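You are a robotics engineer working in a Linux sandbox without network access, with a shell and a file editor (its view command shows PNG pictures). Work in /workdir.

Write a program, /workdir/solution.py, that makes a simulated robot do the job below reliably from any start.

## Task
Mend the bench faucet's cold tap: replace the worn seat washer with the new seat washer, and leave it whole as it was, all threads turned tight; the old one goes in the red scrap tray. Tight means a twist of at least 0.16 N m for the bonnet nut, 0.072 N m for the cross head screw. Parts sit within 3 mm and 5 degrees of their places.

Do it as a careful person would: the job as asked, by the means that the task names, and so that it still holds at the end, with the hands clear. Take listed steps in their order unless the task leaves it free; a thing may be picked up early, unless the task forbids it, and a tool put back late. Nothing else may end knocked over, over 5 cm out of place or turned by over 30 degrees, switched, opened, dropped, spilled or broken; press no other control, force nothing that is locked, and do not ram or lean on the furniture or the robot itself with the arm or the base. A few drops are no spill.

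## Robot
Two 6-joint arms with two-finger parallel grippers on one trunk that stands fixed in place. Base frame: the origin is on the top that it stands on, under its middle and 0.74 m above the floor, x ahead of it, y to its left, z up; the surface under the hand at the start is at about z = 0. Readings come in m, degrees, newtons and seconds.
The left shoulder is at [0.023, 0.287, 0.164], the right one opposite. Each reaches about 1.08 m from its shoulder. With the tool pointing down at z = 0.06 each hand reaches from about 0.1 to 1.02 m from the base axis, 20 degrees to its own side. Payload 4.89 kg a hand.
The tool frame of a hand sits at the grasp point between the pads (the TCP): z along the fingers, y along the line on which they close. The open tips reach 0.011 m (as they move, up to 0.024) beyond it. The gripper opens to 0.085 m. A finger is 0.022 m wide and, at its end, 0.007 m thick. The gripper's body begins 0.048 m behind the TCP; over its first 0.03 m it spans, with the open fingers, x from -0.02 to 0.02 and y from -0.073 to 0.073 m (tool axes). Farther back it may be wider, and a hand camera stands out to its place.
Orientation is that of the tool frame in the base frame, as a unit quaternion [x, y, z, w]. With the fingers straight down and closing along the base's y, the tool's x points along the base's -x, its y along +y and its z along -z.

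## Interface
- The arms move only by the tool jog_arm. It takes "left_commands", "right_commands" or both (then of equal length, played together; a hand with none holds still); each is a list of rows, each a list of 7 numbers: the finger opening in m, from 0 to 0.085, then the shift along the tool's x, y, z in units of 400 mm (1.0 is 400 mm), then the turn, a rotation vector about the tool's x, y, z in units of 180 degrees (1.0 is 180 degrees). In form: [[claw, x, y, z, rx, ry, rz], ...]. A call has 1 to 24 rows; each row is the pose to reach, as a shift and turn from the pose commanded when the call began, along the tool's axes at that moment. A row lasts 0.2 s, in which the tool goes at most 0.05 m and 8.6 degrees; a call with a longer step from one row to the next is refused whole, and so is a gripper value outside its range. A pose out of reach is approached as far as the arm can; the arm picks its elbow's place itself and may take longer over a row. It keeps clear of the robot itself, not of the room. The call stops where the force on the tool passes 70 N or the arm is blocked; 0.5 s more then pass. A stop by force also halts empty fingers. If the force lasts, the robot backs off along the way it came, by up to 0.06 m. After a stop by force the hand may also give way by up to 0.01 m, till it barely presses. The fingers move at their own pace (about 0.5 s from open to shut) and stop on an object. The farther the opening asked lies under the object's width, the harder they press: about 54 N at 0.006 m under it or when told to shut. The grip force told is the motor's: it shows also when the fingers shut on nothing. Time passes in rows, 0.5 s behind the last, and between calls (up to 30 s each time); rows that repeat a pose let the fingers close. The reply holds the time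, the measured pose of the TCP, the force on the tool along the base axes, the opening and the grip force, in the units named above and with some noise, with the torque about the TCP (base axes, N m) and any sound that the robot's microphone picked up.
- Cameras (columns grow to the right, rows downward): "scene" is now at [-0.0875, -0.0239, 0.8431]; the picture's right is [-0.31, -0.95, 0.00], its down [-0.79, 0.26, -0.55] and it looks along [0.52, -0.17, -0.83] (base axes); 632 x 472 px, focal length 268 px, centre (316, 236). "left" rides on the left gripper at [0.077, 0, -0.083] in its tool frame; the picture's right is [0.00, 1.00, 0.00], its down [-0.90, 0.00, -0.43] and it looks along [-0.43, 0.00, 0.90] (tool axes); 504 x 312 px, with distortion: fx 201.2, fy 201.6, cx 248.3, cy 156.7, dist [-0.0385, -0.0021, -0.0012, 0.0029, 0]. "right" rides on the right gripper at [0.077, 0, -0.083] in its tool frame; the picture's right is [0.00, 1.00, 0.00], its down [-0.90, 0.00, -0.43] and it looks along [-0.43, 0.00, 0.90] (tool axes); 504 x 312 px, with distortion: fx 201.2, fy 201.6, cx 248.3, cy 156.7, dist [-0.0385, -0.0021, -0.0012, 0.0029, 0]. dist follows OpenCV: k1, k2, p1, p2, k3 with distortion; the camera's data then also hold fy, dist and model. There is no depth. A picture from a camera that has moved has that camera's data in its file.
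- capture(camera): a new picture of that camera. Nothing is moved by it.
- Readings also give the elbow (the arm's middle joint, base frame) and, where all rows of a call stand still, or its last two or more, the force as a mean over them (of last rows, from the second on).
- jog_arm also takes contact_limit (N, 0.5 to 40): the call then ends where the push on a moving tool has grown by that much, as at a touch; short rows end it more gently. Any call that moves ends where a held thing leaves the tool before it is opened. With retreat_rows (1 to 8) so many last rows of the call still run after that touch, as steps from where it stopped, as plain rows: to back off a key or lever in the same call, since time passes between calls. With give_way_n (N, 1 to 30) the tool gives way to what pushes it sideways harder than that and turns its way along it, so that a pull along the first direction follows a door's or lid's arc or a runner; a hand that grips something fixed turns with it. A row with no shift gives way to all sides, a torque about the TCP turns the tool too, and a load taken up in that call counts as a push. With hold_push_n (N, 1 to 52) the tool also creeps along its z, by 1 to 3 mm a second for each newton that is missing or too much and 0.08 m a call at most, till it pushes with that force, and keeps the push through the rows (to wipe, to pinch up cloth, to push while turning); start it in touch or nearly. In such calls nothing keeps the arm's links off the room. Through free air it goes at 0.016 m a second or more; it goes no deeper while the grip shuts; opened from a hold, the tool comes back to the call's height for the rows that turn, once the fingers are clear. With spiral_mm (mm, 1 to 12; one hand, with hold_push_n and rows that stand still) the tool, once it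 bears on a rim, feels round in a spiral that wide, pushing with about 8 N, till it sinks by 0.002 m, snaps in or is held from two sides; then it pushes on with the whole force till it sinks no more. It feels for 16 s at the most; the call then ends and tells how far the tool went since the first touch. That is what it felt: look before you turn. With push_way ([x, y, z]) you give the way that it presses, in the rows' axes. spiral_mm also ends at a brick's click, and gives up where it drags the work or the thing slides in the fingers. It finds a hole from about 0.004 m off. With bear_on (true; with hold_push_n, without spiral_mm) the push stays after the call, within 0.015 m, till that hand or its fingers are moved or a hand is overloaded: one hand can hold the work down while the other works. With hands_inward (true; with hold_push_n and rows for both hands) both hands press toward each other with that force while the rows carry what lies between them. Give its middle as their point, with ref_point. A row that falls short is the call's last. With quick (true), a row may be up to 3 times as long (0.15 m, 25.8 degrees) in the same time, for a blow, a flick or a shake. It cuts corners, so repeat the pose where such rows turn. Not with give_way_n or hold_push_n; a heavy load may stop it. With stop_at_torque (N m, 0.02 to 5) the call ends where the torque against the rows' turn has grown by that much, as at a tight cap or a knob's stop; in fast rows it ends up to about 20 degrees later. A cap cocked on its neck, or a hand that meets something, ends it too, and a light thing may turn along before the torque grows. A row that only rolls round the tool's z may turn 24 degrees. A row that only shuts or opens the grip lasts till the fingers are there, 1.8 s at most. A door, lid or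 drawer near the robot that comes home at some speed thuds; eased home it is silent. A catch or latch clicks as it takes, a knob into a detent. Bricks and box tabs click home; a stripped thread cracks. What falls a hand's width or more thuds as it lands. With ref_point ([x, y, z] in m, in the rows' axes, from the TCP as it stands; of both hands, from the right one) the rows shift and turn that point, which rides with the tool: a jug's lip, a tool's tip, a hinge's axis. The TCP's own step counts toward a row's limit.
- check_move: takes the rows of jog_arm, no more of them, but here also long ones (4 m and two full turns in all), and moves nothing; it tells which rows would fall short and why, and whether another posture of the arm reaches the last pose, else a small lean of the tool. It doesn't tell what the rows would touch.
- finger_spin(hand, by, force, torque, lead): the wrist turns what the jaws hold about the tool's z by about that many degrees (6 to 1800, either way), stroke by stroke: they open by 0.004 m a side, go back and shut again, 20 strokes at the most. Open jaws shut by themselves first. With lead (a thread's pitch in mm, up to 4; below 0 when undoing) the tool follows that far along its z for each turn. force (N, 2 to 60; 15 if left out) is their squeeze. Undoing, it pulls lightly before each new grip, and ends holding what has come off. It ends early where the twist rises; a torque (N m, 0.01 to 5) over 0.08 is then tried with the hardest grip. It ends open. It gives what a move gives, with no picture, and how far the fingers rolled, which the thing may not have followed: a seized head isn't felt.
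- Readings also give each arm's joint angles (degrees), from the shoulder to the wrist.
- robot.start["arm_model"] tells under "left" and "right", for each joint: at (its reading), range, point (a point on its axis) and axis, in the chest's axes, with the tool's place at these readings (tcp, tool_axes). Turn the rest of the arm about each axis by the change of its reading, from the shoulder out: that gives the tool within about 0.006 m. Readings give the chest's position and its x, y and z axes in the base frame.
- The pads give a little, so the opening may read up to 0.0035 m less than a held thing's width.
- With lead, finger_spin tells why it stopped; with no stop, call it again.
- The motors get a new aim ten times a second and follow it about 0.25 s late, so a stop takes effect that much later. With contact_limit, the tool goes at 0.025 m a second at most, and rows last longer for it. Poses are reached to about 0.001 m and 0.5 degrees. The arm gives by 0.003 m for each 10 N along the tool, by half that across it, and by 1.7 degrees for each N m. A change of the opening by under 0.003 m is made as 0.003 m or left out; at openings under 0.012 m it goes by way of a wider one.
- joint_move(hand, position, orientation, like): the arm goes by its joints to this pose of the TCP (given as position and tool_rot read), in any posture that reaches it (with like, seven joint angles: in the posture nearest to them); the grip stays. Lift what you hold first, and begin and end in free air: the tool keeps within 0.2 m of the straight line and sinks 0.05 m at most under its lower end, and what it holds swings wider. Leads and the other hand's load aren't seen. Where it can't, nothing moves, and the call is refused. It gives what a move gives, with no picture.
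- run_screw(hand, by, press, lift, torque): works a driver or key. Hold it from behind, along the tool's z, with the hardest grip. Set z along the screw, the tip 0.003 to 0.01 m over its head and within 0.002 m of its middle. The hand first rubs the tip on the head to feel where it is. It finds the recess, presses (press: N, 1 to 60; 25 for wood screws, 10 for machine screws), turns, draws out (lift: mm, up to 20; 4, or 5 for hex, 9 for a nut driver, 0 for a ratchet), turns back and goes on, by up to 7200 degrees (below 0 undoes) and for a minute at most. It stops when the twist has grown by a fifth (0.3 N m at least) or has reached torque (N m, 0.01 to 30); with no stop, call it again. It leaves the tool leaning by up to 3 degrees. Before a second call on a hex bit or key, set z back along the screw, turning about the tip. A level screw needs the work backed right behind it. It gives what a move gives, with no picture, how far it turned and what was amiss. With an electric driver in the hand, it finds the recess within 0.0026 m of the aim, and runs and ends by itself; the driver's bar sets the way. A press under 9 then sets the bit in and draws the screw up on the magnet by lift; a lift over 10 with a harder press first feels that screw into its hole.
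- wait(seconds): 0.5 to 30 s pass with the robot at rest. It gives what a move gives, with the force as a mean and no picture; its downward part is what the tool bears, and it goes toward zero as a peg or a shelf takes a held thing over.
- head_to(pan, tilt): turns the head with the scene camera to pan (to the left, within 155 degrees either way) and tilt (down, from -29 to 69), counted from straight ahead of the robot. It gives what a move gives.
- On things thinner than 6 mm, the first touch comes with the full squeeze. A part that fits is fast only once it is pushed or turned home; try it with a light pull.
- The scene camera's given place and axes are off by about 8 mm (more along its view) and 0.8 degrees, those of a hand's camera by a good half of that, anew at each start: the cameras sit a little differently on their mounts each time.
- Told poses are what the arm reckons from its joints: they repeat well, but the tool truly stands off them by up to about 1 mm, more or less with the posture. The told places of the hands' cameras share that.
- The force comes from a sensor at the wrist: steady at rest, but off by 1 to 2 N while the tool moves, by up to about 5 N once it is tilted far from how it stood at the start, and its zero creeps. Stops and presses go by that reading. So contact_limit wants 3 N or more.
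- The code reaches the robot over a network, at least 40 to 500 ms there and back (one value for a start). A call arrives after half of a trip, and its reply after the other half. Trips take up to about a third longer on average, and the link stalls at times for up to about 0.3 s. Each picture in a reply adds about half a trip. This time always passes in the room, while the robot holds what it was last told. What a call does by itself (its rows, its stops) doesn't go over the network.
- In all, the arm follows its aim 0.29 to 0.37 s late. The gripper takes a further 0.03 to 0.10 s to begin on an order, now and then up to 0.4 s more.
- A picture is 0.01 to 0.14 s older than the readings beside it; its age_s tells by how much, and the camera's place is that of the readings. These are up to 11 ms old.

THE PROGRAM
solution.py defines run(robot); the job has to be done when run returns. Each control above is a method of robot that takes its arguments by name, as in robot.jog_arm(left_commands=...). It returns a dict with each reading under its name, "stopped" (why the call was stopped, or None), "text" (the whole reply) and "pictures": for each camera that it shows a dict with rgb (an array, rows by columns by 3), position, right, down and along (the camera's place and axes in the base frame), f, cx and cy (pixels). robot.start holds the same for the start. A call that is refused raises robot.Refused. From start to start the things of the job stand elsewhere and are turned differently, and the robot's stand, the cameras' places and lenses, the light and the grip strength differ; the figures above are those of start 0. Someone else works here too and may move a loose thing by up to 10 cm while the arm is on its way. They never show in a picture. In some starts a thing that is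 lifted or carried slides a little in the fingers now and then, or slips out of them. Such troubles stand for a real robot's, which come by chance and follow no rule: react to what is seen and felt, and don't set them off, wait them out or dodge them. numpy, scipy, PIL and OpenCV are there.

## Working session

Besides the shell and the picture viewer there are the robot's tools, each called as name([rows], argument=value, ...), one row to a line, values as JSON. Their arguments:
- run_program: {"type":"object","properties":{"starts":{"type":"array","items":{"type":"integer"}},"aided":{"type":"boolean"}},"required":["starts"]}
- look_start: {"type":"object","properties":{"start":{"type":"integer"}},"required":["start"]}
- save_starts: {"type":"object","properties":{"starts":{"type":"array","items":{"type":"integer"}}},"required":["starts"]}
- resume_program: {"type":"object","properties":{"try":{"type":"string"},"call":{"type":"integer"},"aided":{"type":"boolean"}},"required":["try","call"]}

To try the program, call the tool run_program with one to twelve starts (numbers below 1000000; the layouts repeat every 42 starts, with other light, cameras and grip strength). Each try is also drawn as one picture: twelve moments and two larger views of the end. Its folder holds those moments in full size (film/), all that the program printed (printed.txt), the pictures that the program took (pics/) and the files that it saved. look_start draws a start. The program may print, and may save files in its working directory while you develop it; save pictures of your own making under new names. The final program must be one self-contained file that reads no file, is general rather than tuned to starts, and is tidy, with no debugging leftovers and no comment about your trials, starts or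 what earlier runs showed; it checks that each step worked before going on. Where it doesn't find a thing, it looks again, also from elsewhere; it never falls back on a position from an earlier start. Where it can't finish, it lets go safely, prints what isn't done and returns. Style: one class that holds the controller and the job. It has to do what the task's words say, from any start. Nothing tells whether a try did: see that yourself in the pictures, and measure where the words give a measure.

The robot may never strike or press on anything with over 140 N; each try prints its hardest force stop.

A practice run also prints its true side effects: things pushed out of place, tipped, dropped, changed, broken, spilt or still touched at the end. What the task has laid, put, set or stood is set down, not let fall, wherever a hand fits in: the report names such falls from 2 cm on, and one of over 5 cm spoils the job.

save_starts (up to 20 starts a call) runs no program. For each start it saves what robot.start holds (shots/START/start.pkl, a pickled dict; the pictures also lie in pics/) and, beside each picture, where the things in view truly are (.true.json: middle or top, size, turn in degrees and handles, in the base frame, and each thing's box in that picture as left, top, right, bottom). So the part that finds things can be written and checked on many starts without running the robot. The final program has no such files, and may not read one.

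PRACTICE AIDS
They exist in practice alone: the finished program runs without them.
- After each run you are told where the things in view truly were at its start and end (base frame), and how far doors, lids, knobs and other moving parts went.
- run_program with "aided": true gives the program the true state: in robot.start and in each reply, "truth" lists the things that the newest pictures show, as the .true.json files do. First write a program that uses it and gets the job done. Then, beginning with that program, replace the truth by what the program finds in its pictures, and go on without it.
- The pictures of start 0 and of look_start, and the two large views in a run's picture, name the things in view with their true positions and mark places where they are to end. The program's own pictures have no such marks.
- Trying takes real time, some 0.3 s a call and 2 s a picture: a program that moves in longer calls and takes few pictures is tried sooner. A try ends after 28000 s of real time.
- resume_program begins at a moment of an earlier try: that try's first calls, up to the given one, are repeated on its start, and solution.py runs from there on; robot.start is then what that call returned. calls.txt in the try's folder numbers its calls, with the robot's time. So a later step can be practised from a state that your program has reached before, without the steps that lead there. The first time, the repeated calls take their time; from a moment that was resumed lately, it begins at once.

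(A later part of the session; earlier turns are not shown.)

run_program(starts=[0,15,29,30,35,51,19,31,38,26,40,17], aided=true)

```text
start 0: the program ran to its end; ended at 165 s after 100 calls; force stops 0; side effects: none; picture: runs/046_start0/film.png
truly, at the start (base frame, m): bench faucet middle [0.255, 0.044, 0.077], turned -82.0 degrees; fluted cold handle middle [0.291, -0.002, 0.116], turned -82.0 degrees; blue button cap middle [0.291, -0.002, 0.144], turned -82.0 degrees; scrap top [0.316, -0.243, 0.004], turned -65.0 degrees; faucet leaflet middle [0.616, -0.011, 0.133], turned -86.0 degrees; short cross screwdriver middle [0.389, 0.34, 0.086], turned -87.0 degrees; red scrap tray middle [0.316, -0.243, 0.011], turned -65.0 degrees; faucet parts board middle [0.327, 0.357, 0.03], turned -87.0 degrees
truly, at the end (base frame, m): bench faucet middle [0.255, 0.044, 0.077], turned -82.0 degrees; new seat washer middle [0.434, -0.009, 0.007], turned -170.0 degrees; fluted cold handle middle [0.291, -0.002, 0.116], turned -82.0 degrees; blue button cap middle [0.291, -0.002, 0.144], turned -82.0 degrees; bonnet nut middle [0.291, -0.002, 0.099], turned -82.0 degrees; scrap top [0.316, -0.243, 0.004], turned -65.0 degrees; faucet leaflet middle [0.616, -0.011, 0.133], turned -86.0 degrees; red scrap tray middle [0.316, -0.243, 0.011], turned -65.0 degrees; short cross screwdriver middle [0.389, 0.34, 0.086], turned -87.0 degrees; faucet parts board middle [0.327, 0.357, 0.03], turned -87.0 degrees; red shop towel middle [0.323, -0.524, 0.018], its own corners [[0.279, -0.515, 0.001], [0.243, -0.582, 0.015], [0.361, -0.673, 0.003], [0.341, -0.397, 0.001]], 33% lying open
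Stopped: there is no room for the new washer. Not done: lay the new washer ready; find the cold tap's axis; take off the cap; undo the screw and take off the handle; take off the bonnet nut; pull the cartridge; take out the worn washer; put the worn washer in the scrap tray; fit the new washer; fit the cartridge; fit and tighten the bonnet nut; fit the handle; tighten the screw; fit the cap; clear the hand.
   practice drop 100 new washer [ 0.431 -0.005  0.151] from tap 0.140
Could not clear the hand: the new washer has slipped out of the fingers

start 15: the program ran to its end; ended at 233 s after 150 calls; force stops 0; side effects: none; picture: runs/046_start15/film.png
truly, at the start (base frame, m): bench faucet middle [0.2, -0.015, 0.077], turned -83.0 degrees; fluted cold handle middle [0.235, -0.062, 0.116], turned -83.0 degrees; blue button cap middle [0.235, -0.062, 0.144], turned -83.0 degrees; scrap top [0.245, -0.288, 0.004], turned -114.0 degrees; faucet leaflet middle [0.581, -0.002, 0.133], turned -90.0 degrees; short cross screwdriver middle [0.361, 0.291, 0.086], turned -90.0 degrees; red shop towel middle [0.273, -0.574, 0.018], its own corners [[0.229, -0.565, 0.001], [0.193, -0.632, 0.015], [0.312, -0.722, 0.003], [0.291, -0.447, 0.001]], 33% lying open
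truly, at the end (base frame, m): bench faucet middle [0.2, -0.015, 0.077], turned -83.0 degrees; new seat washer middle [0.369, -0.03, 0.006], turned -167.0 degrees; fluted cold handle middle [0.235, -0.062, 0.116], turned -83.0 degrees; blue button cap middle [0.235, -0.062, 0.144], turned -83.0 degrees; scrap top [0.245, -0.288, 0.004], turned -114.0 degrees; faucet leaflet middle [0.581, -0.002, 0.133], turned -90.0 degrees; short cross screwdriver middle [0.361, 0.291, 0.086], turned -90.0 degrees; red scrap tray middle [0.245, -0.288, 0.011], turned -114.0 degrees; faucet parts board middle [0.3, 0.31, 0.03], turned -90.0 degrees; red shop towel middle [0.273, -0.574, 0.018], its own corners [[0.229, -0.565, 0.001], [0.193, -0.632, 0.015], [0.312, -0.722, 0.003], [0.291, -0.447, 0.001]], 33% lying open
Stopped: the new washer can't be stood upright. Not done: lay the new washer ready; find the cold tap's axis; take off the cap; undo the screw and take off the handle; take off the bonnet nut; pull the cartridge; take out the worn washer; put the worn washer in the scrap tray; fit the new washer; fit the cartridge; fit and tighten the bonnet nut; fit the handle; tighten the screw; fit the cap; clear the hand.

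start 29: the program ran to its end; ended at 186 s after 83 calls; force stops 0; side effects: none; picture: runs/046_start29/film.png
truly, at the start (base frame, m): bench faucet middle [0.242, -0.075, 0.077], turned -64.0 degrees; fluted cold handle middle [0.291, -0.108, 0.116], turned -64.0 degrees; blue button cap middle [0.291, -0.108, 0.144], turned -64.0 degrees; scrap top [0.336, -0.357, 0.004], turned -74.0 degrees; faucet leaflet middle [0.614, -0.058, 0.133], turned -94.0 degrees; red shop towel middle [0.323, -0.624, 0.018], its own corners [[0.279, -0.615, 0.001], [0.243, -0.682, 0.015], [0.362, -0.772, 0.003], [0.341, -0.497, 0.001]], 33% lying open; short cross screwdriver middle [0.422, 0.288, 0.086], turned -91.0 degrees; red scrap tray middle [0.336, -0.357, 0.011], turned -74.0 degrees
truly, at the end (base frame, m): bench faucet middle [0.242, -0.075, 0.077], turned -64.0 degrees; new seat washer middle [0.42, -0.04, 0.007], turned 40.0 degrees; fluted cold handle middle [0.291, -0.108, 0.116], turned -64.0 degrees; blue button cap middle [0.291, -0.108, 0.144], turned -64.0 degrees; scrap top [0.336, -0.357, 0.004], turned -74.0 degrees; faucet leaflet middle [0.614, -0.058, 0.133], turned -94.0 degrees; short cross screwdriver middle [0.422, 0.288, 0.086], turned -91.0 degrees; red scrap tray middle [0.336, -0.357, 0.011], turned -74.0 degrees; red shop towel middle [0.323, -0.624, 0.018], its own corners [[0.279, -0.615, 0.001], [0.243, -0.682, 0.015], [0.362, -0.772, 0.003], [0.341, -0.497, 0.001]], 33% lying open; faucet parts board middle [0.361, 0.308, 0.03], turned -91.0 degrees
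Stopped: there is no room for the new washer. Not done: lay the new washer ready; find the cold tap's axis; take off the cap; undo the screw and take off the handle; take off the bonnet nut; pull the cartridge; take out the worn washer; put the worn washer in the scrap tray; fit the new washer; fit the cartridge; fit and tighten the bonnet nut; fit the handle; tighten the screw; fit the cap; clear the hand.

start 30: the program ran to its end; ended at 168 s after 119 calls; force stops 0; side effects: none; picture: runs/046_start30/film.png
truly, at the start (base frame, m): bench faucet middle [0.31, -0.191, 0.077], turned -91.0 degrees; fluted cold handle middle [0.339, -0.242, 0.116], turned -91.0 degrees; blue button cap middle [0.339, -0.242, 0.144], turned -91.0 degrees; scrap top [0.3, -0.419, 0.004], turned -106.0 degrees; short cross screwdriver middle [0.32, 0.122, 0.086], turned -88.0 degrees; faucet leaflet middle [0.573, -0.146, 0.133], turned -87.0 degrees
truly, at the end (base frame, m): bench faucet middle [0.31, -0.191, 0.077], turned -91.0 degrees; new seat washer middle [0.403, -0.4, 0.006], turned 42.0 degrees; fluted cold handle middle [0.338, -0.242, 0.116], turned -91.0 degrees; blue button cap middle [0.338, -0.242, 0.144], turned -91.0 degrees; scrap top [0.3, -0.419, 0.004], turned -106.0 degrees; short cross screwdriver middle [0.32, 0.122, 0.086], turned -88.0 degrees; faucet leaflet middle [0.573, -0.146, 0.133], turned -87.0 degrees
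   practice drop 91 blue cap [ 0.265 -0.215  0.214] from tap 0.078
Stopped: the blue cap is not to be seen. Not done: pick up the blue cap, which has slipped out; undo the screw and take off the handle; take off the bonnet nut; pull the cartridge; take out the worn washer; put the worn washer in the scrap tray; fit the new washer; fit the cartridge; fit and tighten the bonnet nut; fit the handle; tighten the screw; fit the cap; clear the hand.

start 35: the program ran to its end; ended at 605 s after 309 calls; force stops 0; side effects: none; picture: runs/046_start35/film.png
truly, at the start (base frame, m): bench faucet middle [0.265, 0.13, 0.077], turned -65.0 degrees; fluted cold handle middle [0.313, 0.096, 0.116], turned -65.0 degrees; blue button cap middle [0.313, 0.096, 0.144], turned -65.0 degrees; scrap top [0.303, -0.165, 0.004], turned -76.0 degrees; short cross screwdriver middle [0.419, 0.478, 0.086], turned -95.0 degrees; faucet leaflet middle [0.625, 0.14, 0.133], turned -90.0 degrees; faucet parts board middle [0.359, 0.503, 0.03], turned -95.0 degrees
truly, at the end (base frame, m): bench faucet middle [0.268, 0.121, 0.077], turned -65.0 degrees; new seat washer middle [0.2, 0.01, 0.006], turned 117.0 degrees; fluted cold handle middle [0.4, 0.23, 0.024], turned -65.0 degrees; blue button cap middle [0.441, 0.16, 0.007], turned -65.0 degrees; cold stem cartridge middle [0.316, 0.088, 0.115], turned -40.0 degrees; bonnet nut middle [0.316, 0.088, 0.104], turned 55.0 degrees; scrap top [0.303, -0.165, 0.004], turned -76.0 degrees; red scrap tray middle [0.303, -0.165, 0.011], turned -76.0 degrees
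   !! 246 stopped in row 7 (left hand): the held thing left the tool; the commanded pose is now the measured one
Stopped: the bonnet nut is not to be seen. Not done: pick up the bonnet nut, which has slipped out; pull the cartridge; take out the worn washer; put the worn washer in the scrap tray; fit the new washer; fit the cartridge; fit and tighten the bonnet nut; fit the handle; tighten the screw; fit the cap; clear the hand.

start 51: the program ran to its end; ended at 1022 s after 587 calls; force stops 0; side effects: none; picture: runs/046_start51/film.png
truly, at the start (base frame, m): bench faucet middle [0.189, -0.094, 0.077], turned -103.0 degrees; fluted cold handle middle [0.206, -0.15, 0.116], turned -103.0 degrees; blue button cap middle [0.206, -0.15, 0.144], turned -103.0 degrees; scrap top [0.259, -0.427, 0.004], turned -53.0 degrees; faucet leaflet middle [0.548, 0.014, 0.133], turned -90.0 degrees; red shop towel middle [0.273, -0.674, 0.018], its own corners [[0.229, -0.665, 0.001], [0.193, -0.732, 0.015], [0.312, -0.822, 0.003], [0.291, -0.547, 0.001]], 33% lying open; red scrap tray middle [0.259, -0.427, 0.011], turned -53.0 degrees; short cross screwdriver middle [0.315, 0.206, 0.086], turned -97.0 degrees
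truly, at the end (base frame, m): bench faucet middle [0.189, -0.094, 0.077], turned -103.0 degrees; new seat washer middle [0.206, -0.149, 0.096], turned -1.0 degrees; fluted cold handle middle [0.206, -0.15, 0.116], turned -106.0 degrees; blue button cap middle [0.206, -0.149, 0.144], turned -102.0 degrees; worn seat washer middle [0.263, -0.42, 0.01], turned 179.0 degrees; scrap top [0.259, -0.427, 0.004], turned -53.0 degrees; red scrap tray middle [0.259, -0.427, 0.011], turned -53.0 degrees
   practice drop 255 cartridge [ 0.206 -0.15   0.147] from tap 0.001
The cold tap has its new washer and is whole again.

start 19: the program ran to its end; ended at 1158 s after 642 calls; force stops 0; side effects: none; picture: runs/046_start19/film.png
truly, at the start (base frame, m): bench faucet middle [0.256, 0.079, 0.077], turned -74.0 degrees; fluted cold handle middle [0.297, 0.038, 0.116], turned -74.0 degrees; blue button cap middle [0.297, 0.038, 0.144], turned -74.0 degrees; scrap top [0.268, -0.202, 0.004], turned -90.0 degrees; short cross screwdriver middle [0.399, 0.418, 0.086], turned -91.0 degrees; faucet leaflet middle [0.567, 0.08, 0.133], turned -90.0 degrees; faucet parts board middle [0.338, 0.439, 0.03], turned -91.0 degrees
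truly, at the end (base frame, m): bench faucet middle [0.255, 0.079, 0.077], turned -74.0 degrees; fluted cold handle middle [0.297, 0.038, 0.116], turned -74.0 degrees; blue button cap middle [0.297, 0.037, 0.144], turned 162.0 degrees; bonnet nut middle [0.297, 0.038, 0.099], turned 81.0 degrees; worn seat washer middle [0.269, -0.2, 0.01], turned -79.0 degrees; scrap top [0.268, -0.202, 0.004], turned -90.0 degrees; short cross screwdriver middle [0.398, 0.419, 0.086], turned -91.0 degrees; faucet leaflet middle [0.567, 0.08, 0.133], turned -90.0 degrees; faucet parts board middle [0.337, 0.439, 0.03], turned -91.0 degrees
   practice drop 300 cartridge [ 0.37  -0.19   0.044] from tap 0.240
   practice drop 585 blue cap [ 0.37  -0.11   0.214] from tap 0.164
The cold tap has its new washer and is whole again.

start 31: the program ran to its end; ended at 786 s after 390 calls; force stops 0; side effects: none; picture: runs/046_start31/film.png
truly, at the start (base frame, m): bench faucet middle [0.261, 0.063, 0.077], turned -130.0 degrees; fluted cold handle middle [0.251, 0.006, 0.116], turned -130.0 degrees; blue button cap middle [0.251, 0.006, 0.144], turned -130.0 degrees; scrap top [0.288, -0.216, 0.004], turned -112.0 degrees; faucet leaflet middle [0.566, 0.067, 0.133], turned -86.0 degrees; short cross screwdriver middle [0.352, 0.401, 0.086], turned -91.0 degrees; red scrap tray middle [0.288, -0.216, 0.011], turned -112.0 degrees
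truly, at the end (base frame, m): bench faucet middle [0.261, 0.064, 0.077], turned -130.0 degrees; new seat washer middle [0.231, 0.01, 0.087], turned 3.0 degrees; fluted cold handle middle [0.166, -0.131, 0.024], turned -130.0 degrees; blue button cap middle [0.139, 0.101, 0.007], turned -130.0 degrees; cold stem cartridge middle [0.379, 0.23, 0.021], turned -130.0 degrees; bonnet nut middle [0.37, -0.15, 0.013], turned -10.0 degrees; cross head screw middle [0.166, -0.132, 0.042], turned -140.0 degrees; worn seat washer middle [0.289, -0.216, 0.01], turned -79.0 degrees; scrap top [0.288, -0.217, 0.004], turned -112.0 degrees; faucet leaflet middle [0.566, 0.067, 0.133], turned -86.0 degrees
   !! 218 stopped in row 12 (left hand): the held thing left the tool; the commanded pose is now the measured one
   practice drop 354 new washer [0.252 0.006 0.13 ] from tap 0.001
Stopped: the new washer is not to be seen. Not done: pick up the new washer, which has slipped out; fit the new washer; fit the cartridge; fit and tighten the bonnet nut; fit the handle; tighten the screw; fit the cap; clear the hand.

start 38: the program ran to its end; ended at 1358 s after 678 calls; force stops 0; side effects: none; picture: runs/046_start38/film.png
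truly, at the start (base frame, m): bench faucet middle [0.27, -0.017, 0.077], turned -86.0 degrees; fluted cold handle middle [0.302, -0.066, 0.116], turned -86.0 degrees; blue button cap middle [0.302, -0.066, 0.144], turned -86.0 degrees; scrap top [0.281, -0.254, 0.004], turned -105.0 degrees; faucet leaflet middle [0.575, -0.01, 0.133], turned -90.0 degrees; short cross screwdriver middle [0.361, 0.291, 0.086], turned -90.0 degrees
truly, at the end (base frame, m): bench faucet middle [0.27, -0.017, 0.077], turned -87.0 degrees; fluted cold handle middle [0.302, -0.066, 0.116], turned -86.0 degrees; blue button cap middle [0.302, -0.066, 0.144], turned -133.0 degrees; worn seat washer middle [0.298, -0.25, 0.01], turned -79.0 degrees; scrap top [0.281, -0.254, 0.004], turned -105.0 degrees; short cross screwdriver middle [0.362, 0.289, 0.086], turned -90.0 degrees; faucet parts board middle [0.3, 0.308, 0.03], turned -90.0 degrees; red shop towel middle [0.273, -0.574, 0.018], its own corners [[0.229, -0.565, 0.001], [0.193, -0.632, 0.015], [0.312, -0.722, 0.003], [0.291, -0.447, 0.001]], 33% lying open
   practice drop 153 blue cap [ 0.301 -0.066  0.213] from tap 0.000
The cold tap has its new washer and is whole again.

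start 26: the program ran to its end; ended at 606 s after 379 calls; force stops 0; side effects: none; picture: runs/046_start26/film.png
truly, at the start (base frame, m): bench faucet middle [0.232, -0.098, 0.077], turned -111.0 degrees; fluted cold handle middle [0.241, -0.156, 0.116], turned -111.0 degrees; blue button cap middle [0.241, -0.156, 0.144], turned -111.0 degrees; scrap top [0.275, -0.349, 0.004], turned -108.0 degrees; faucet leaflet middle [0.565, -0.171, 0.133], turned -92.0 degrees; short cross screwdriver middle [0.344, 0.201, 0.086], turned -96.0 degrees; red shop towel middle [0.273, -0.674, 0.018], its own corners [[0.229, -0.665, 0.001], [0.193, -0.732, 0.015], [0.311, -0.823, 0.003], [0.291, -0.547, 0.001]], 33% lying open
truly, at the end (base frame, m): bench faucet middle [0.232, -0.098, 0.077], turned -111.0 degrees; new seat washer middle [0.361, -0.21, 0.006], turned -105.0 degrees; fluted cold handle middle [0.361, -0.38, 0.024], turned -110.0 degrees; blue button cap middle [0.37, -0.29, 0.007], turned -111.0 degrees; cold stem cartridge middle [0.241, -0.156, 0.114], turned -111.0 degrees; bonnet nut middle [0.293, -0.314, 0.017], turned -16.0 degrees; cross head screw middle [0.36, -0.38, 0.042], turned 54.0 degrees; scrap top [0.275, -0.349, 0.004], turned -108.0 degrees; red scrap tray middle [0.275, -0.349, 0.011], turned -108.0 degrees; faucet leaflet middle [0.565, -0.171, 0.133], turned -92.0 degrees; red shop towel middle [0.273, -0.674, 0.018], its own corners [[0.229, -0.665, 0.001], [0.193, -0.732, 0.015], [0.311, -0.823, 0.003], [0.291, -0.547, 0.001]], 33% lying open
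   practice drop 257 bonnet nut [ 0.308 -0.377  0.217] from tap 0.231
Stopped: the bonnet nut can't be gripped. Not done: pick up the bonnet nut, which has slipped out; pull the cartridge; take out the worn washer; put the worn washer in the scrap tray; fit the new washer; fit the cartridge; fit and tighten the bonnet nut; fit the handle; tighten the screw; fit the cap; clear the hand.

start 40: the program ran to its end; ended at 998 s after 507 calls; force stops 0; side effects: none; picture: runs/046_start40/film.png
truly, at the start (base frame, m): bench faucet middle [0.243, 0.011, 0.077], turned -79.0 degrees; new seat washer middle [0.186, 0.277, 0.015], turned -30.0 degrees; fluted cold handle middle [0.281, -0.033, 0.116], turned -79.0 degrees; blue button cap middle [0.281, -0.033, 0.144], turned -79.0 degrees; scrap top [0.299, -0.283, 0.004], turned -104.0 degrees; red scrap tray middle [0.299, -0.283, 0.011], turned -104.0 degrees; short cross screwdriver middle [0.376, 0.343, 0.086], turned -84.0 degrees; faucet leaflet middle [0.623, 0.012, 0.133], turned -88.0 degrees; red shop towel middle [0.323, -0.524, 0.018], its own corners [[0.279, -0.515, 0.001], [0.243, -0.582, 0.015], [0.362, -0.672, 0.003], [0.341, -0.397, 0.001]], 33% lying open
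truly, at the end (base frame, m): bench faucet middle [0.242, 0.011, 0.077], turned -79.0 degrees; fluted cold handle middle [0.41, 0.061, 0.024], turned -78.0 degrees; blue button cap middle [0.15, -0.1, 0.007], turned -79.0 degrees; cold stem cartridge middle [0.281, -0.033, 0.114], turned 97.0 degrees; bonnet nut middle [0.418, -0.031, 0.014], turned 42.0 degrees; worn seat washer middle [0.308, -0.251, 0.01], turned -58.0 degrees; scrap top [0.299, -0.283, 0.004], turned -104.0 degrees; faucet leaflet middle [0.623, 0.012, 0.133], turned -88.0 degrees; red scrap tray middle [0.299, -0.283, 0.011], turned -104.0 degrees; short cross screwdriver middle [0.377, 0.34, 0.086], turned -88.0 degrees; red shop towel middle [0.323, -0.524, 0.018], its own corners [[0.279, -0.515, 0.001], [0.243, -0.582, 0.015], [0.362, -0.672, 0.003], [0.341, -0.397, 0.001]], 33% lying open; faucet parts board middle [0.314, 0.355, 0.03], turned -84.0 degrees
   practice drop 387 cartridge [ 0.41  -0.14   0.058] from tap 0.168
   practice drop 458 bonnet nut [ 0.301 -0.096  0.217] from tap 0.066
Stopped: there is no room for the bonnet nut. Not done: pick up the bonnet nut, which has slipped out; fit and tighten the bonnet nut; fit the handle; tighten the screw; fit the cap; clear the hand.

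start 17: the program ran to its end; ended at 1122 s after 645 calls; force stops 0; side effects: none; picture: runs/046_start17/film.png
truly, at the start (base frame, m): bench faucet middle [0.384, 0.001, 0.077], turned -89.0 degrees; new seat washer middle [0.211, 0.312, 0.015], turned 93.0 degrees; fluted cold handle middle [0.414, -0.05, 0.116], turned -89.0 degrees; blue button cap middle [0.414, -0.05, 0.144], turned -89.0 degrees; scrap top [0.333, -0.288, 0.004], turned -110.0 degrees; faucet leaflet middle [0.625, 0.04, 0.133], turned -90.0 degrees; short cross screwdriver middle [0.415, 0.312, 0.086], turned -94.0 degrees; red scrap tray middle [0.333, -0.288, 0.011], turned -110.0 degrees
truly, at the end (base frame, m): bench faucet middle [0.384, 0.001, 0.077], turned -89.0 degrees; fluted cold handle middle [0.413, -0.05, 0.116], turned -90.0 degrees; blue button cap middle [0.413, -0.05, 0.144], turned -90.0 degrees; scrap top [0.333, -0.288, 0.004], turned -110.0 degrees; short cross screwdriver middle [0.416, 0.311, 0.086], turned -94.0 degrees; faucet parts board middle [0.355, 0.335, 0.03], turned -94.0 degrees; red shop towel middle [0.323, -0.524, 0.018], its own corners [[0.279, -0.515, 0.001], [0.243, -0.582, 0.015], [0.361, -0.673, 0.003], [0.341, -0.397, 0.001]], 33% lying open
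   practice drop 264 bonnet nut [ 0.414 -0.049  0.218] from tap 0.000
The cold tap has its new washer and is whole again.
```

```bash
cd /workdir; grep "~find_part\|shift_loose.*STOP\|close_on" runs/046_start15/x_log.txt | cut -c1-150 | head -24; echo; grep -n "~moved\|~held\|!!\|== call" runs/046_start35/x_log.txt | cut -c1-170; awk '$1>=236 && $1<=262' runs/046_start35/x_log.txt | cut -c1-160
```

```text
   ~find_part new washer [0.1368 0.246  0.    ] angle 0 n=2308 err 4.6 true [0.139, 0.242, 0.006] tilt 0 yaw -107.0
   ~find_part new washer [0.1421 0.2427 0.    ] angle 0 n=1619 err 3.2 true [0.139, 0.242, 0.006] tilt 0 yaw -107.0
 34   49.7 l   147.5   242.8   27.8    0.0  35.0 F   0.2  -0.6  -0.4 Tz -0.06 g 12.1 23N set_fingers<close_on<grip_loose<take_loose<lay_ready  
 42   62.9 l   372.3   -34.8   27.8  -59.9  35.0 F   0.2  -0.5   0.8 Tz -0.04 g 11.5 27N feel<set_down<shift_loose<take_loose<lay_ready  STOP
   ~find_part new washer [ 0.3704 -0.0282  0.    ] angle 0 n=0 err 1.4 true [0.369, -0.028, 0.006] tilt 0 yaw -167.0
 56   84.3 l   369.8   -28.2   26.5 -149.7   0.0 F  -0.1  -0.4   0.6 Tz  0.00 g 12.1 24N set_fingers<close_on<grip_loose<take_loose<lay_ready  
 60   91.0 l   369.9   -30.1   26.0 -149.7   0.0 F   0.1  -0.2   0.8 Tz  0.03 g 12.1 24N feel<set_down<shift_loose<take_loose<lay_ready  STOP
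   ~find_part new washer [ 0.3706 -0.0308  0.    ] angle 0 n=0 err 1.8 true [0.369, -0.03, 0.006] tilt 0 yaw -166.0
 70  105.1 l   370.3   -30.7   25.7 -149.9  -0.1 F  -0.2  -0.5   0.3 Tz  0.00 g 12.1 22N set_fingers<close_on<grip_loose<take_loose<lay_ready  
 74  111.9 l   369.3   -29.9   25.0 -149.9  -0.0 F  -0.4  -0.7   0.5 Tz  0.03 g 11.5 26N feel<set_down<shift_loose<take_loose<lay_ready  STOP
   ~find_part new washer [ 0.3701 -0.0306  0.    ] angle 0 n=0 err 2.2 true [0.368, -0.03, 0.006] tilt 0 yaw -166.0
 84  126.6 l   370.4   -30.7   26.0 -150.3   0.0 F  -0.3  -0.1   0.3 Tz  0.02 g 12.1 22N set_fingers<close_on<grip_loose<take_loose<lay_ready  
 88  133.4 l   370.5   -29.8   25.4 -150.3  -0.1 F  -0.2  -0.4   1.0 Tz  0.03 g 11.5 26N feel<set_down<shift_loose<take_loose<lay_ready  STOP
   ~find_part new washer [ 0.3703 -0.031   0.    ] angle 0 n=0 err 1.7 true [0.369, -0.03, 0.006] tilt 0 yaw -167.0
 98  147.4 l   369.7   -31.6   26.2 -149.8   0.0 F  -0.1  -0.1   0.9 Tz  0.02 g 11.5 28N set_fingers<close_on<grip_loose<take_loose<lay_ready  
102  154.2 l   369.3   -30.9   25.7 -149.8   0.0 F  -0.2  -0.5   1.0 Tz  0.02 g 11.5 28N feel<set_down<shift_loose<take_loose<lay_ready  STOP
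   ~find_part new washer [ 0.3704 -0.0313  0.    ] angle 0 n=0 err 1.5 true [0.369, -0.031, 0.006] tilt 0 yaw -166.0
112  168.8 l   370.1   -31.7   25.6 -149.8   0.0 F  -0.2  -0.5   0.4 Tz  0.01 g 12.1 22N set_fingers<close_on<grip_loose<take_loose<lay_ready  
116  175.6 l   369.7   -30.0   25.1 -149.8   0.0 F  -0.6  -0.7   1.0 Tz  0.02 g 11.5 27N feel<set_down<shift_loose<take_loose<lay_ready  STOP
   ~find_part new washer [ 0.3704 -0.0309  0.    ] angle 0 n=0 err 1.7 true [0.369, -0.03, 0.006] tilt 0 yaw -166.0
127  191.4 l   370.5   -31.2   26.0 -150.3  -0.0 F  -0.8  -0.7   0.3 Tz  0.02 g 11.5 28N set_fingers<close_on<grip_loose<take_loose<lay_ready  
131  198.2 l   370.6   -30.0   25.5 -150.3  -0.0 F  -0.4   0.0   1.2 Tz  0.02 g 11.5 28N feel<set_down<shift_loose<take_loose<lay_ready  STOP
   ~find_part new washer [ 0.3709 -0.0311  0.    ] angle 0 n=0 err 1.4 true [0.37, -0.03, 0.006] tilt 0 yaw -167.0
141  212.3 l   370.9   -31.1   25.6 -149.8   0.0 F  -0.5   0.0   0.6 Tz  0.01 g 12.1 22N set_fingers<close_on<grip_loose<take_loose<lay_ready  

25:== call 24 t 42 done: survey the bench worker left tap-true [-1.8 -0.2]
35:   ~held 35 new seat washer [-7.4  0.5 20.9] tilt 179 
62:== call 65 t 122 done: lay the new washer ready 
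81:== call 84 t 160 done: find the cold tap's axis worker left tap-true [-0.6 -0.1]
90:   ~held 92 blue button cap [-0.   0.3 22.8] tilt 0 
100:== call 102 t 194 done: take off the cap 
113:   ~held 115 short cross screwdriver [ 0.6 -0.2 38.7] tilt 2 
132:   ~held 134 short cross screwdriver [ 1.  -0.  40.8] tilt 2 (SLID)
199:   ~held 202 fluted cold handle [ 0.1 -0.  14.7] tilt 0 
207:== call 211 t 438 done: undo the screw and take off the handle tip [  2.6   0.9 109.8]
242:   !! 246 stopped in row 7 (left hand): the held thing left the tool; the commanded pose is now the measured one
243:== call 246 t 522 done: take off the bonnet nut worker left tap-true [nan nan]
254:   ~moved 256 bench faucet [0.264, 0.13, 0.079] -> [0.264, 0.13, 0.081] yaw -66.0 -66.0 tilt 2
256:   ~moved 257 bench faucet [0.264, 0.13, 0.081] -> [0.265, 0.128, 0.088] yaw -66.0 -65.0 tilt 5
259:   ~moved 259 bench faucet [0.265, 0.128, 0.088] -> [0.268, 0.121, 0.077] yaw -65.0 -65.0 tilt 0
236  497.0 l   312.5    95.7  122.0 -155.0  -0.2 F  -0.1  -0.4  -0.1 Tz  0.02 g 28.0 41N set_fingers<close_on<regrip_nut<take_off_nut  
237  500.7 l   312.6    95.8  123.1   85.4  -0.2 F  -0.5   3.4   0.2 Tz -0.01 g 28.0 41N roll<take_off_nut  
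238  502.7 l   312.6    95.8  123.1   85.3  -0.2 F   1.5   1.9  -8.1 Tz  0.03 g 28.0 41N pull_free<take_off_nut  
239  504.3 l   312.6    95.8  123.1   85.2  -0.2 F  -1.9   4.7   0.1 Tz  0.03 g 28.0 40N relax<pull_free<take_off_nut  
240  506.7 l   312.6    95.8  123.1   85.2  -0.2 F   0.0  -0.4   0.1 Tz  0.00 g 43.2  0N set_fingers<open_for<regrip_nut<take_off_nut  
241  510.3 l   312.6    95.2  122.9 -154.9  -0.1 F  -0.6  -1.4   0.5 Tz -0.01 g 43.2  0N roll<turn_to<regrip_nut<take_off_nut  
242  511.7 l   312.6    95.2  122.9 -154.8  -0.1 F  -0.5  -1.2   0.3 Tz -0.01 g 43.2  0N move<settle<regrip_nut<take_off_nut  
243  513.7 l   312.3    95.7  122.9 -154.8  -0.1 F  -1.6   1.2   0.6 Tz -0.01 g 28.0 40N set_fingers<close_on<regrip_nut<take_off_nut  
244  517.4 l   312.6    95.7  124.4   85.2  -0.2 F   0.2   0.2  -0.9 Tz  0.00 g 28.0 41N roll<take_off_nut  
245  519.4 l   312.9    95.6  128.3   85.2  -0.2 F  -0.1   0.7  -0.9 Tz -0.02 g 28.0 40N pull_free<take_off_nut  
246  521.6 l   312.5    95.6  145.6   85.2  -0.2 F  -0.2  -0.3  -0.2 Tz  0.01 g  8.8 40N feel<pull_free<take_off_nut  STOP
247  523.5 l   313.2    95.4  186.0   85.2  -0.2 F  -0.1   0.5  -1.0 Tz -0.01 g  8.8 41N move<rise<retrieve pop 
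248  524.9 l   312.4    96.3  209.5   85.2  -0.2 F  -0.9  -0.1  -1.5 Tz -0.01 g  8.8 41N move<travel<hover_over_tap<grip_at_tap<retrieve  
249  526.9 l   312.4    96.3  209.4   85.2  -0.2 F  -0.7  -0.3  -0.8 Tz -0.01 g 42.9  0N set_fingers<open_for<grip_at_tap<retrieve  
250  528.3 l   312.7    96.1  182.7   85.2  -0.2 F   0.1  -0.4   0.3 Tz  0.01 g 42.9  0N move<settle<grip_at_tap<retrieve  
251  532.9 l   312.5    95.9  118.5   85.2  -0.2 F   0.0  -0.6   0.2 Tz -0.01 g 42.9  0N feel<grip_at_tap<retrieve  
252  534.2 l   312.4    95.9  118.5   85.2  -0.2 F   0.0  -0.4   0.6 Tz  0.00 g 42.9  0N move<settle<grip_at_tap<retrieve  
253  536.2 l   311.7    96.3  118.0   85.2  -0.1 F  -3.0   0.6   0.6 Tz -0.01 g 28.0 41N set_fingers<close_on<grip_at_tap<retrieve  
254  539.5 l   311.7    96.3  118.2   85.2  -0.2 F  -1.9   1.3 -29.2 Tz -0.01 g 28.0 41N pull_free<retrieve  
255  541.5 l   311.7    97.3  120.7   85.2  -0.2 F  -2.6   3.6 -32.1 Tz  0.00 g 28.0 41N pull_free<retrieve  
256  543.5 l   310.8    97.3  123.8   85.2  -0.2 F  -1.9   3.5 -32.1 Tz  0.03 g 28.0 40N pull_free<retrieve  
257  545.5 l   311.8    97.4  137.3   85.2  -0.4 F  -1.8   3.6 -34.2 Tz  0.02 g 28.5 41N pull_free<retrieve  
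258  546.9 l   311.7    97.6  137.5   85.2  -0.3 F  -0.9  -0.7 -29.5 Tz  0.03 g 28.5 41N relax<pull_free<retrieve  
259  548.9 l   312.0    97.2  136.9   85.4   0.3 F   0.0  -0.6   0.1 Tz  0.00 g 43.2  0N set_fingers<open_for<retrieve  
262  551.3 l   311.4    97.5  209.0   85.4   0.3 F  -0.3  -0.3  -0.6 Tz  0.00 g 43.2  0N move<travel<search<search_part<retrieve  
```

```bash
cd /workdir && awk '($1>=214 && $1<=240)' runs/046_start31/x_log.txt | cut -c1-160; grep -n "~find_part" runs/046_start31/x_log.txt | cut -c1-150
```

```text
214  441.6 l   251.5     5.6  130.8 -130.1   0.2 F   0.1  -0.3  -0.6 Tz  0.04 g 54.8  0N feel<grip_at_tap<take_off_handle  
215  442.9 l   251.5     5.7  130.8 -130.1   0.2 F   0.2  -0.2   0.1 Tz  0.05 g 54.8  0N move<settle<grip_at_tap<take_off_handle  
216  445.2 l   251.5     5.6  131.0 -130.1   0.2 F   0.0  -0.4  -0.4 Tz  0.04 g 39.6 41N set_fingers<close_on<grip_at_tap<take_off_handle  
217  448.2 l   251.1     5.5  138.8 -130.1   0.2 F   0.2  -0.3  -1.3 Tz  0.03 g 39.6 41N pull_free<take_off_handle  
218  451.2 l   251.2     5.1  183.1 -130.1   0.1 F  -0.1   0.0  -0.8 Tz  0.02 g  0.0 34N feel<pull_free<take_off_handle  STOP
219  453.0 l   250.9     5.4  223.2 -130.1   0.2 F   0.1  -0.7  -0.7 Tz  0.01 g  0.0 33N move<rise<retrieve  
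220  454.4 l   251.3     5.1  209.9 -130.1   0.2 F   0.4  -0.1  -0.5 Tz  0.02 g  0.0 33N move<travel<hover_over_tap<grip_at_tap<retrieve  
221  456.6 l   251.3     5.2  210.0 -130.1  -0.3 F   0.0  -0.5  -0.5 Tz  0.03 g 55.2  0N set_fingers<open_for<grip_at_tap<retrieve  
222  458.0 l   251.3     5.2  182.8 -130.1  -0.3 F   0.3  -0.6  -0.1 Tz  0.03 g 55.2  0N move<settle<grip_at_tap<retrieve  
223  461.8 l   252.1     5.4  131.0 -130.1  -0.3 F   0.3  -0.4  -0.6 Tz  0.04 g 55.2  0N feel<grip_at_tap<retrieve  
224  463.2 l   252.1     5.4  131.1 -130.1  -0.3 F  -0.1  -0.4  -0.5 Tz  0.04 g 55.2  0N move<settle<grip_at_tap<retrieve  
225  465.2 l   252.1     5.4  131.1 -130.1  -0.3 F  -0.4  -0.1   2.1 Tz  0.04 g 39.6 41N set_fingers<close_on<grip_at_tap<retrieve  
226  468.6 l   252.1     5.3  141.0 -130.1  -0.3 F   0.6  -0.5  -1.5 Tz  0.03 g 39.6 40N pull_free<retrieve  
227  472.7 l   251.7     5.1  194.0 -130.1  -0.3 F   0.5  -0.2  -1.7 Tz  0.03 g 39.6 41N feel<pull_free<retrieve  
230  474.8 l   251.5     5.4  223.3 -130.1   0.1 F   0.2  -0.5  -1.8 Tz  0.03 g 39.6 41N move<travel<set_down<park<retrieve  
231  476.8 l   170.0  -130.8  223.3 -130.1   0.0 F   0.1  -0.3  -1.5 Tz  0.03 g 39.6 41N move<travel<set_down<park<retrieve  
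232  478.8 l   170.2  -129.5   64.2 -130.1   0.0 F   0.2  -0.6  -0.9 Tz  0.03 g 39.6 42N move<travel<set_down<park<retrieve  
233  482.7 l   170.0  -130.4   39.5 -130.1   0.0 F   0.1  -0.4  -0.2 Tz  0.04 g 39.6 41N feel<set_down<park<retrieve  STOP
234  484.7 l   170.0  -130.4   39.5 -130.1   0.0 F  -0.2  -0.4  -0.1 Tz  0.04 g 54.8  0N set_fingers<open_for<set_down<park<retrieve  
235  486.7 l   169.8  -129.9   90.0 -130.1   0.0 F   0.2  -0.5  -0.6 Tz  0.01 g 54.8  0N move<set_down<park<retrieve  
237  488.7 l   169.8  -129.9   85.7 -130.1   0.0 F  -0.2  -0.8  -0.7 Tz  0.02 g 85.1  0N move<travel<grip_loose<take_loose<lay_ready<retrieve  
238 capture snap<grip_loose<take_loose<lay_ready<retrieve
240  491.8 l   169.8  -129.9   85.7 -130.1   0.0 F   0.3  -0.5  -0.7 Tz  0.02 g 63.1  0N set_fingers<open_for<grip_loose<take_loose<lay_ready<retriev  
5:   ~find_part new washer [0.1633 0.3339 0.009 ] angle 0 n=0 err 7.1 true [0.167, 0.34, 0.015] tilt 0 yaw 164.0
26:   ~find_part new washer [0.1677 0.3399 0.009 ] angle 0 n=0 err 0.7 true [0.167, 0.34, 0.015] tilt 0 yaw 164.0
45:   ~find_part new washer [ 0.3704 -0.0692  0.    ] angle 0 n=0 err 1.6 true [0.369, -0.07, 0.006] tilt 0 yaw 134.0
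237:   ~find_part handle [ 0.1671 -0.1324  0.    ] angle 45 n=0 err 3.0 true [0.169, -0.13, 0.024] tilt 0 yaw -130.0
343:   ~find_part new washer [ 0.3708 -0.0694  0.    ] angle 0 n=0 err 1.0 true [0.37, -0.069, 0.006] tilt 0 yaw 134.0
368:   ~find_part new washer None true [0.231, 0.01, 0.087] tilt 180 yaw 3.0
371:   ~find_part new washer None true [0.231, 0.01, 0.087] tilt 180 yaw 3.0
374:   ~find_part new washer None true [0.231, 0.01, 0.087] tilt 180 yaw 3.0
377:   ~find_part new washer None true [0.231, 0.01, 0.087] tilt 180 yaw 3.0
380:   ~find_part new washer None true [0.231, 0.01, 0.087] tilt 180 yaw 3.0
383:   ~find_part new washer None true [0.231, 0.01, 0.087] tilt 180 yaw 3.0
```

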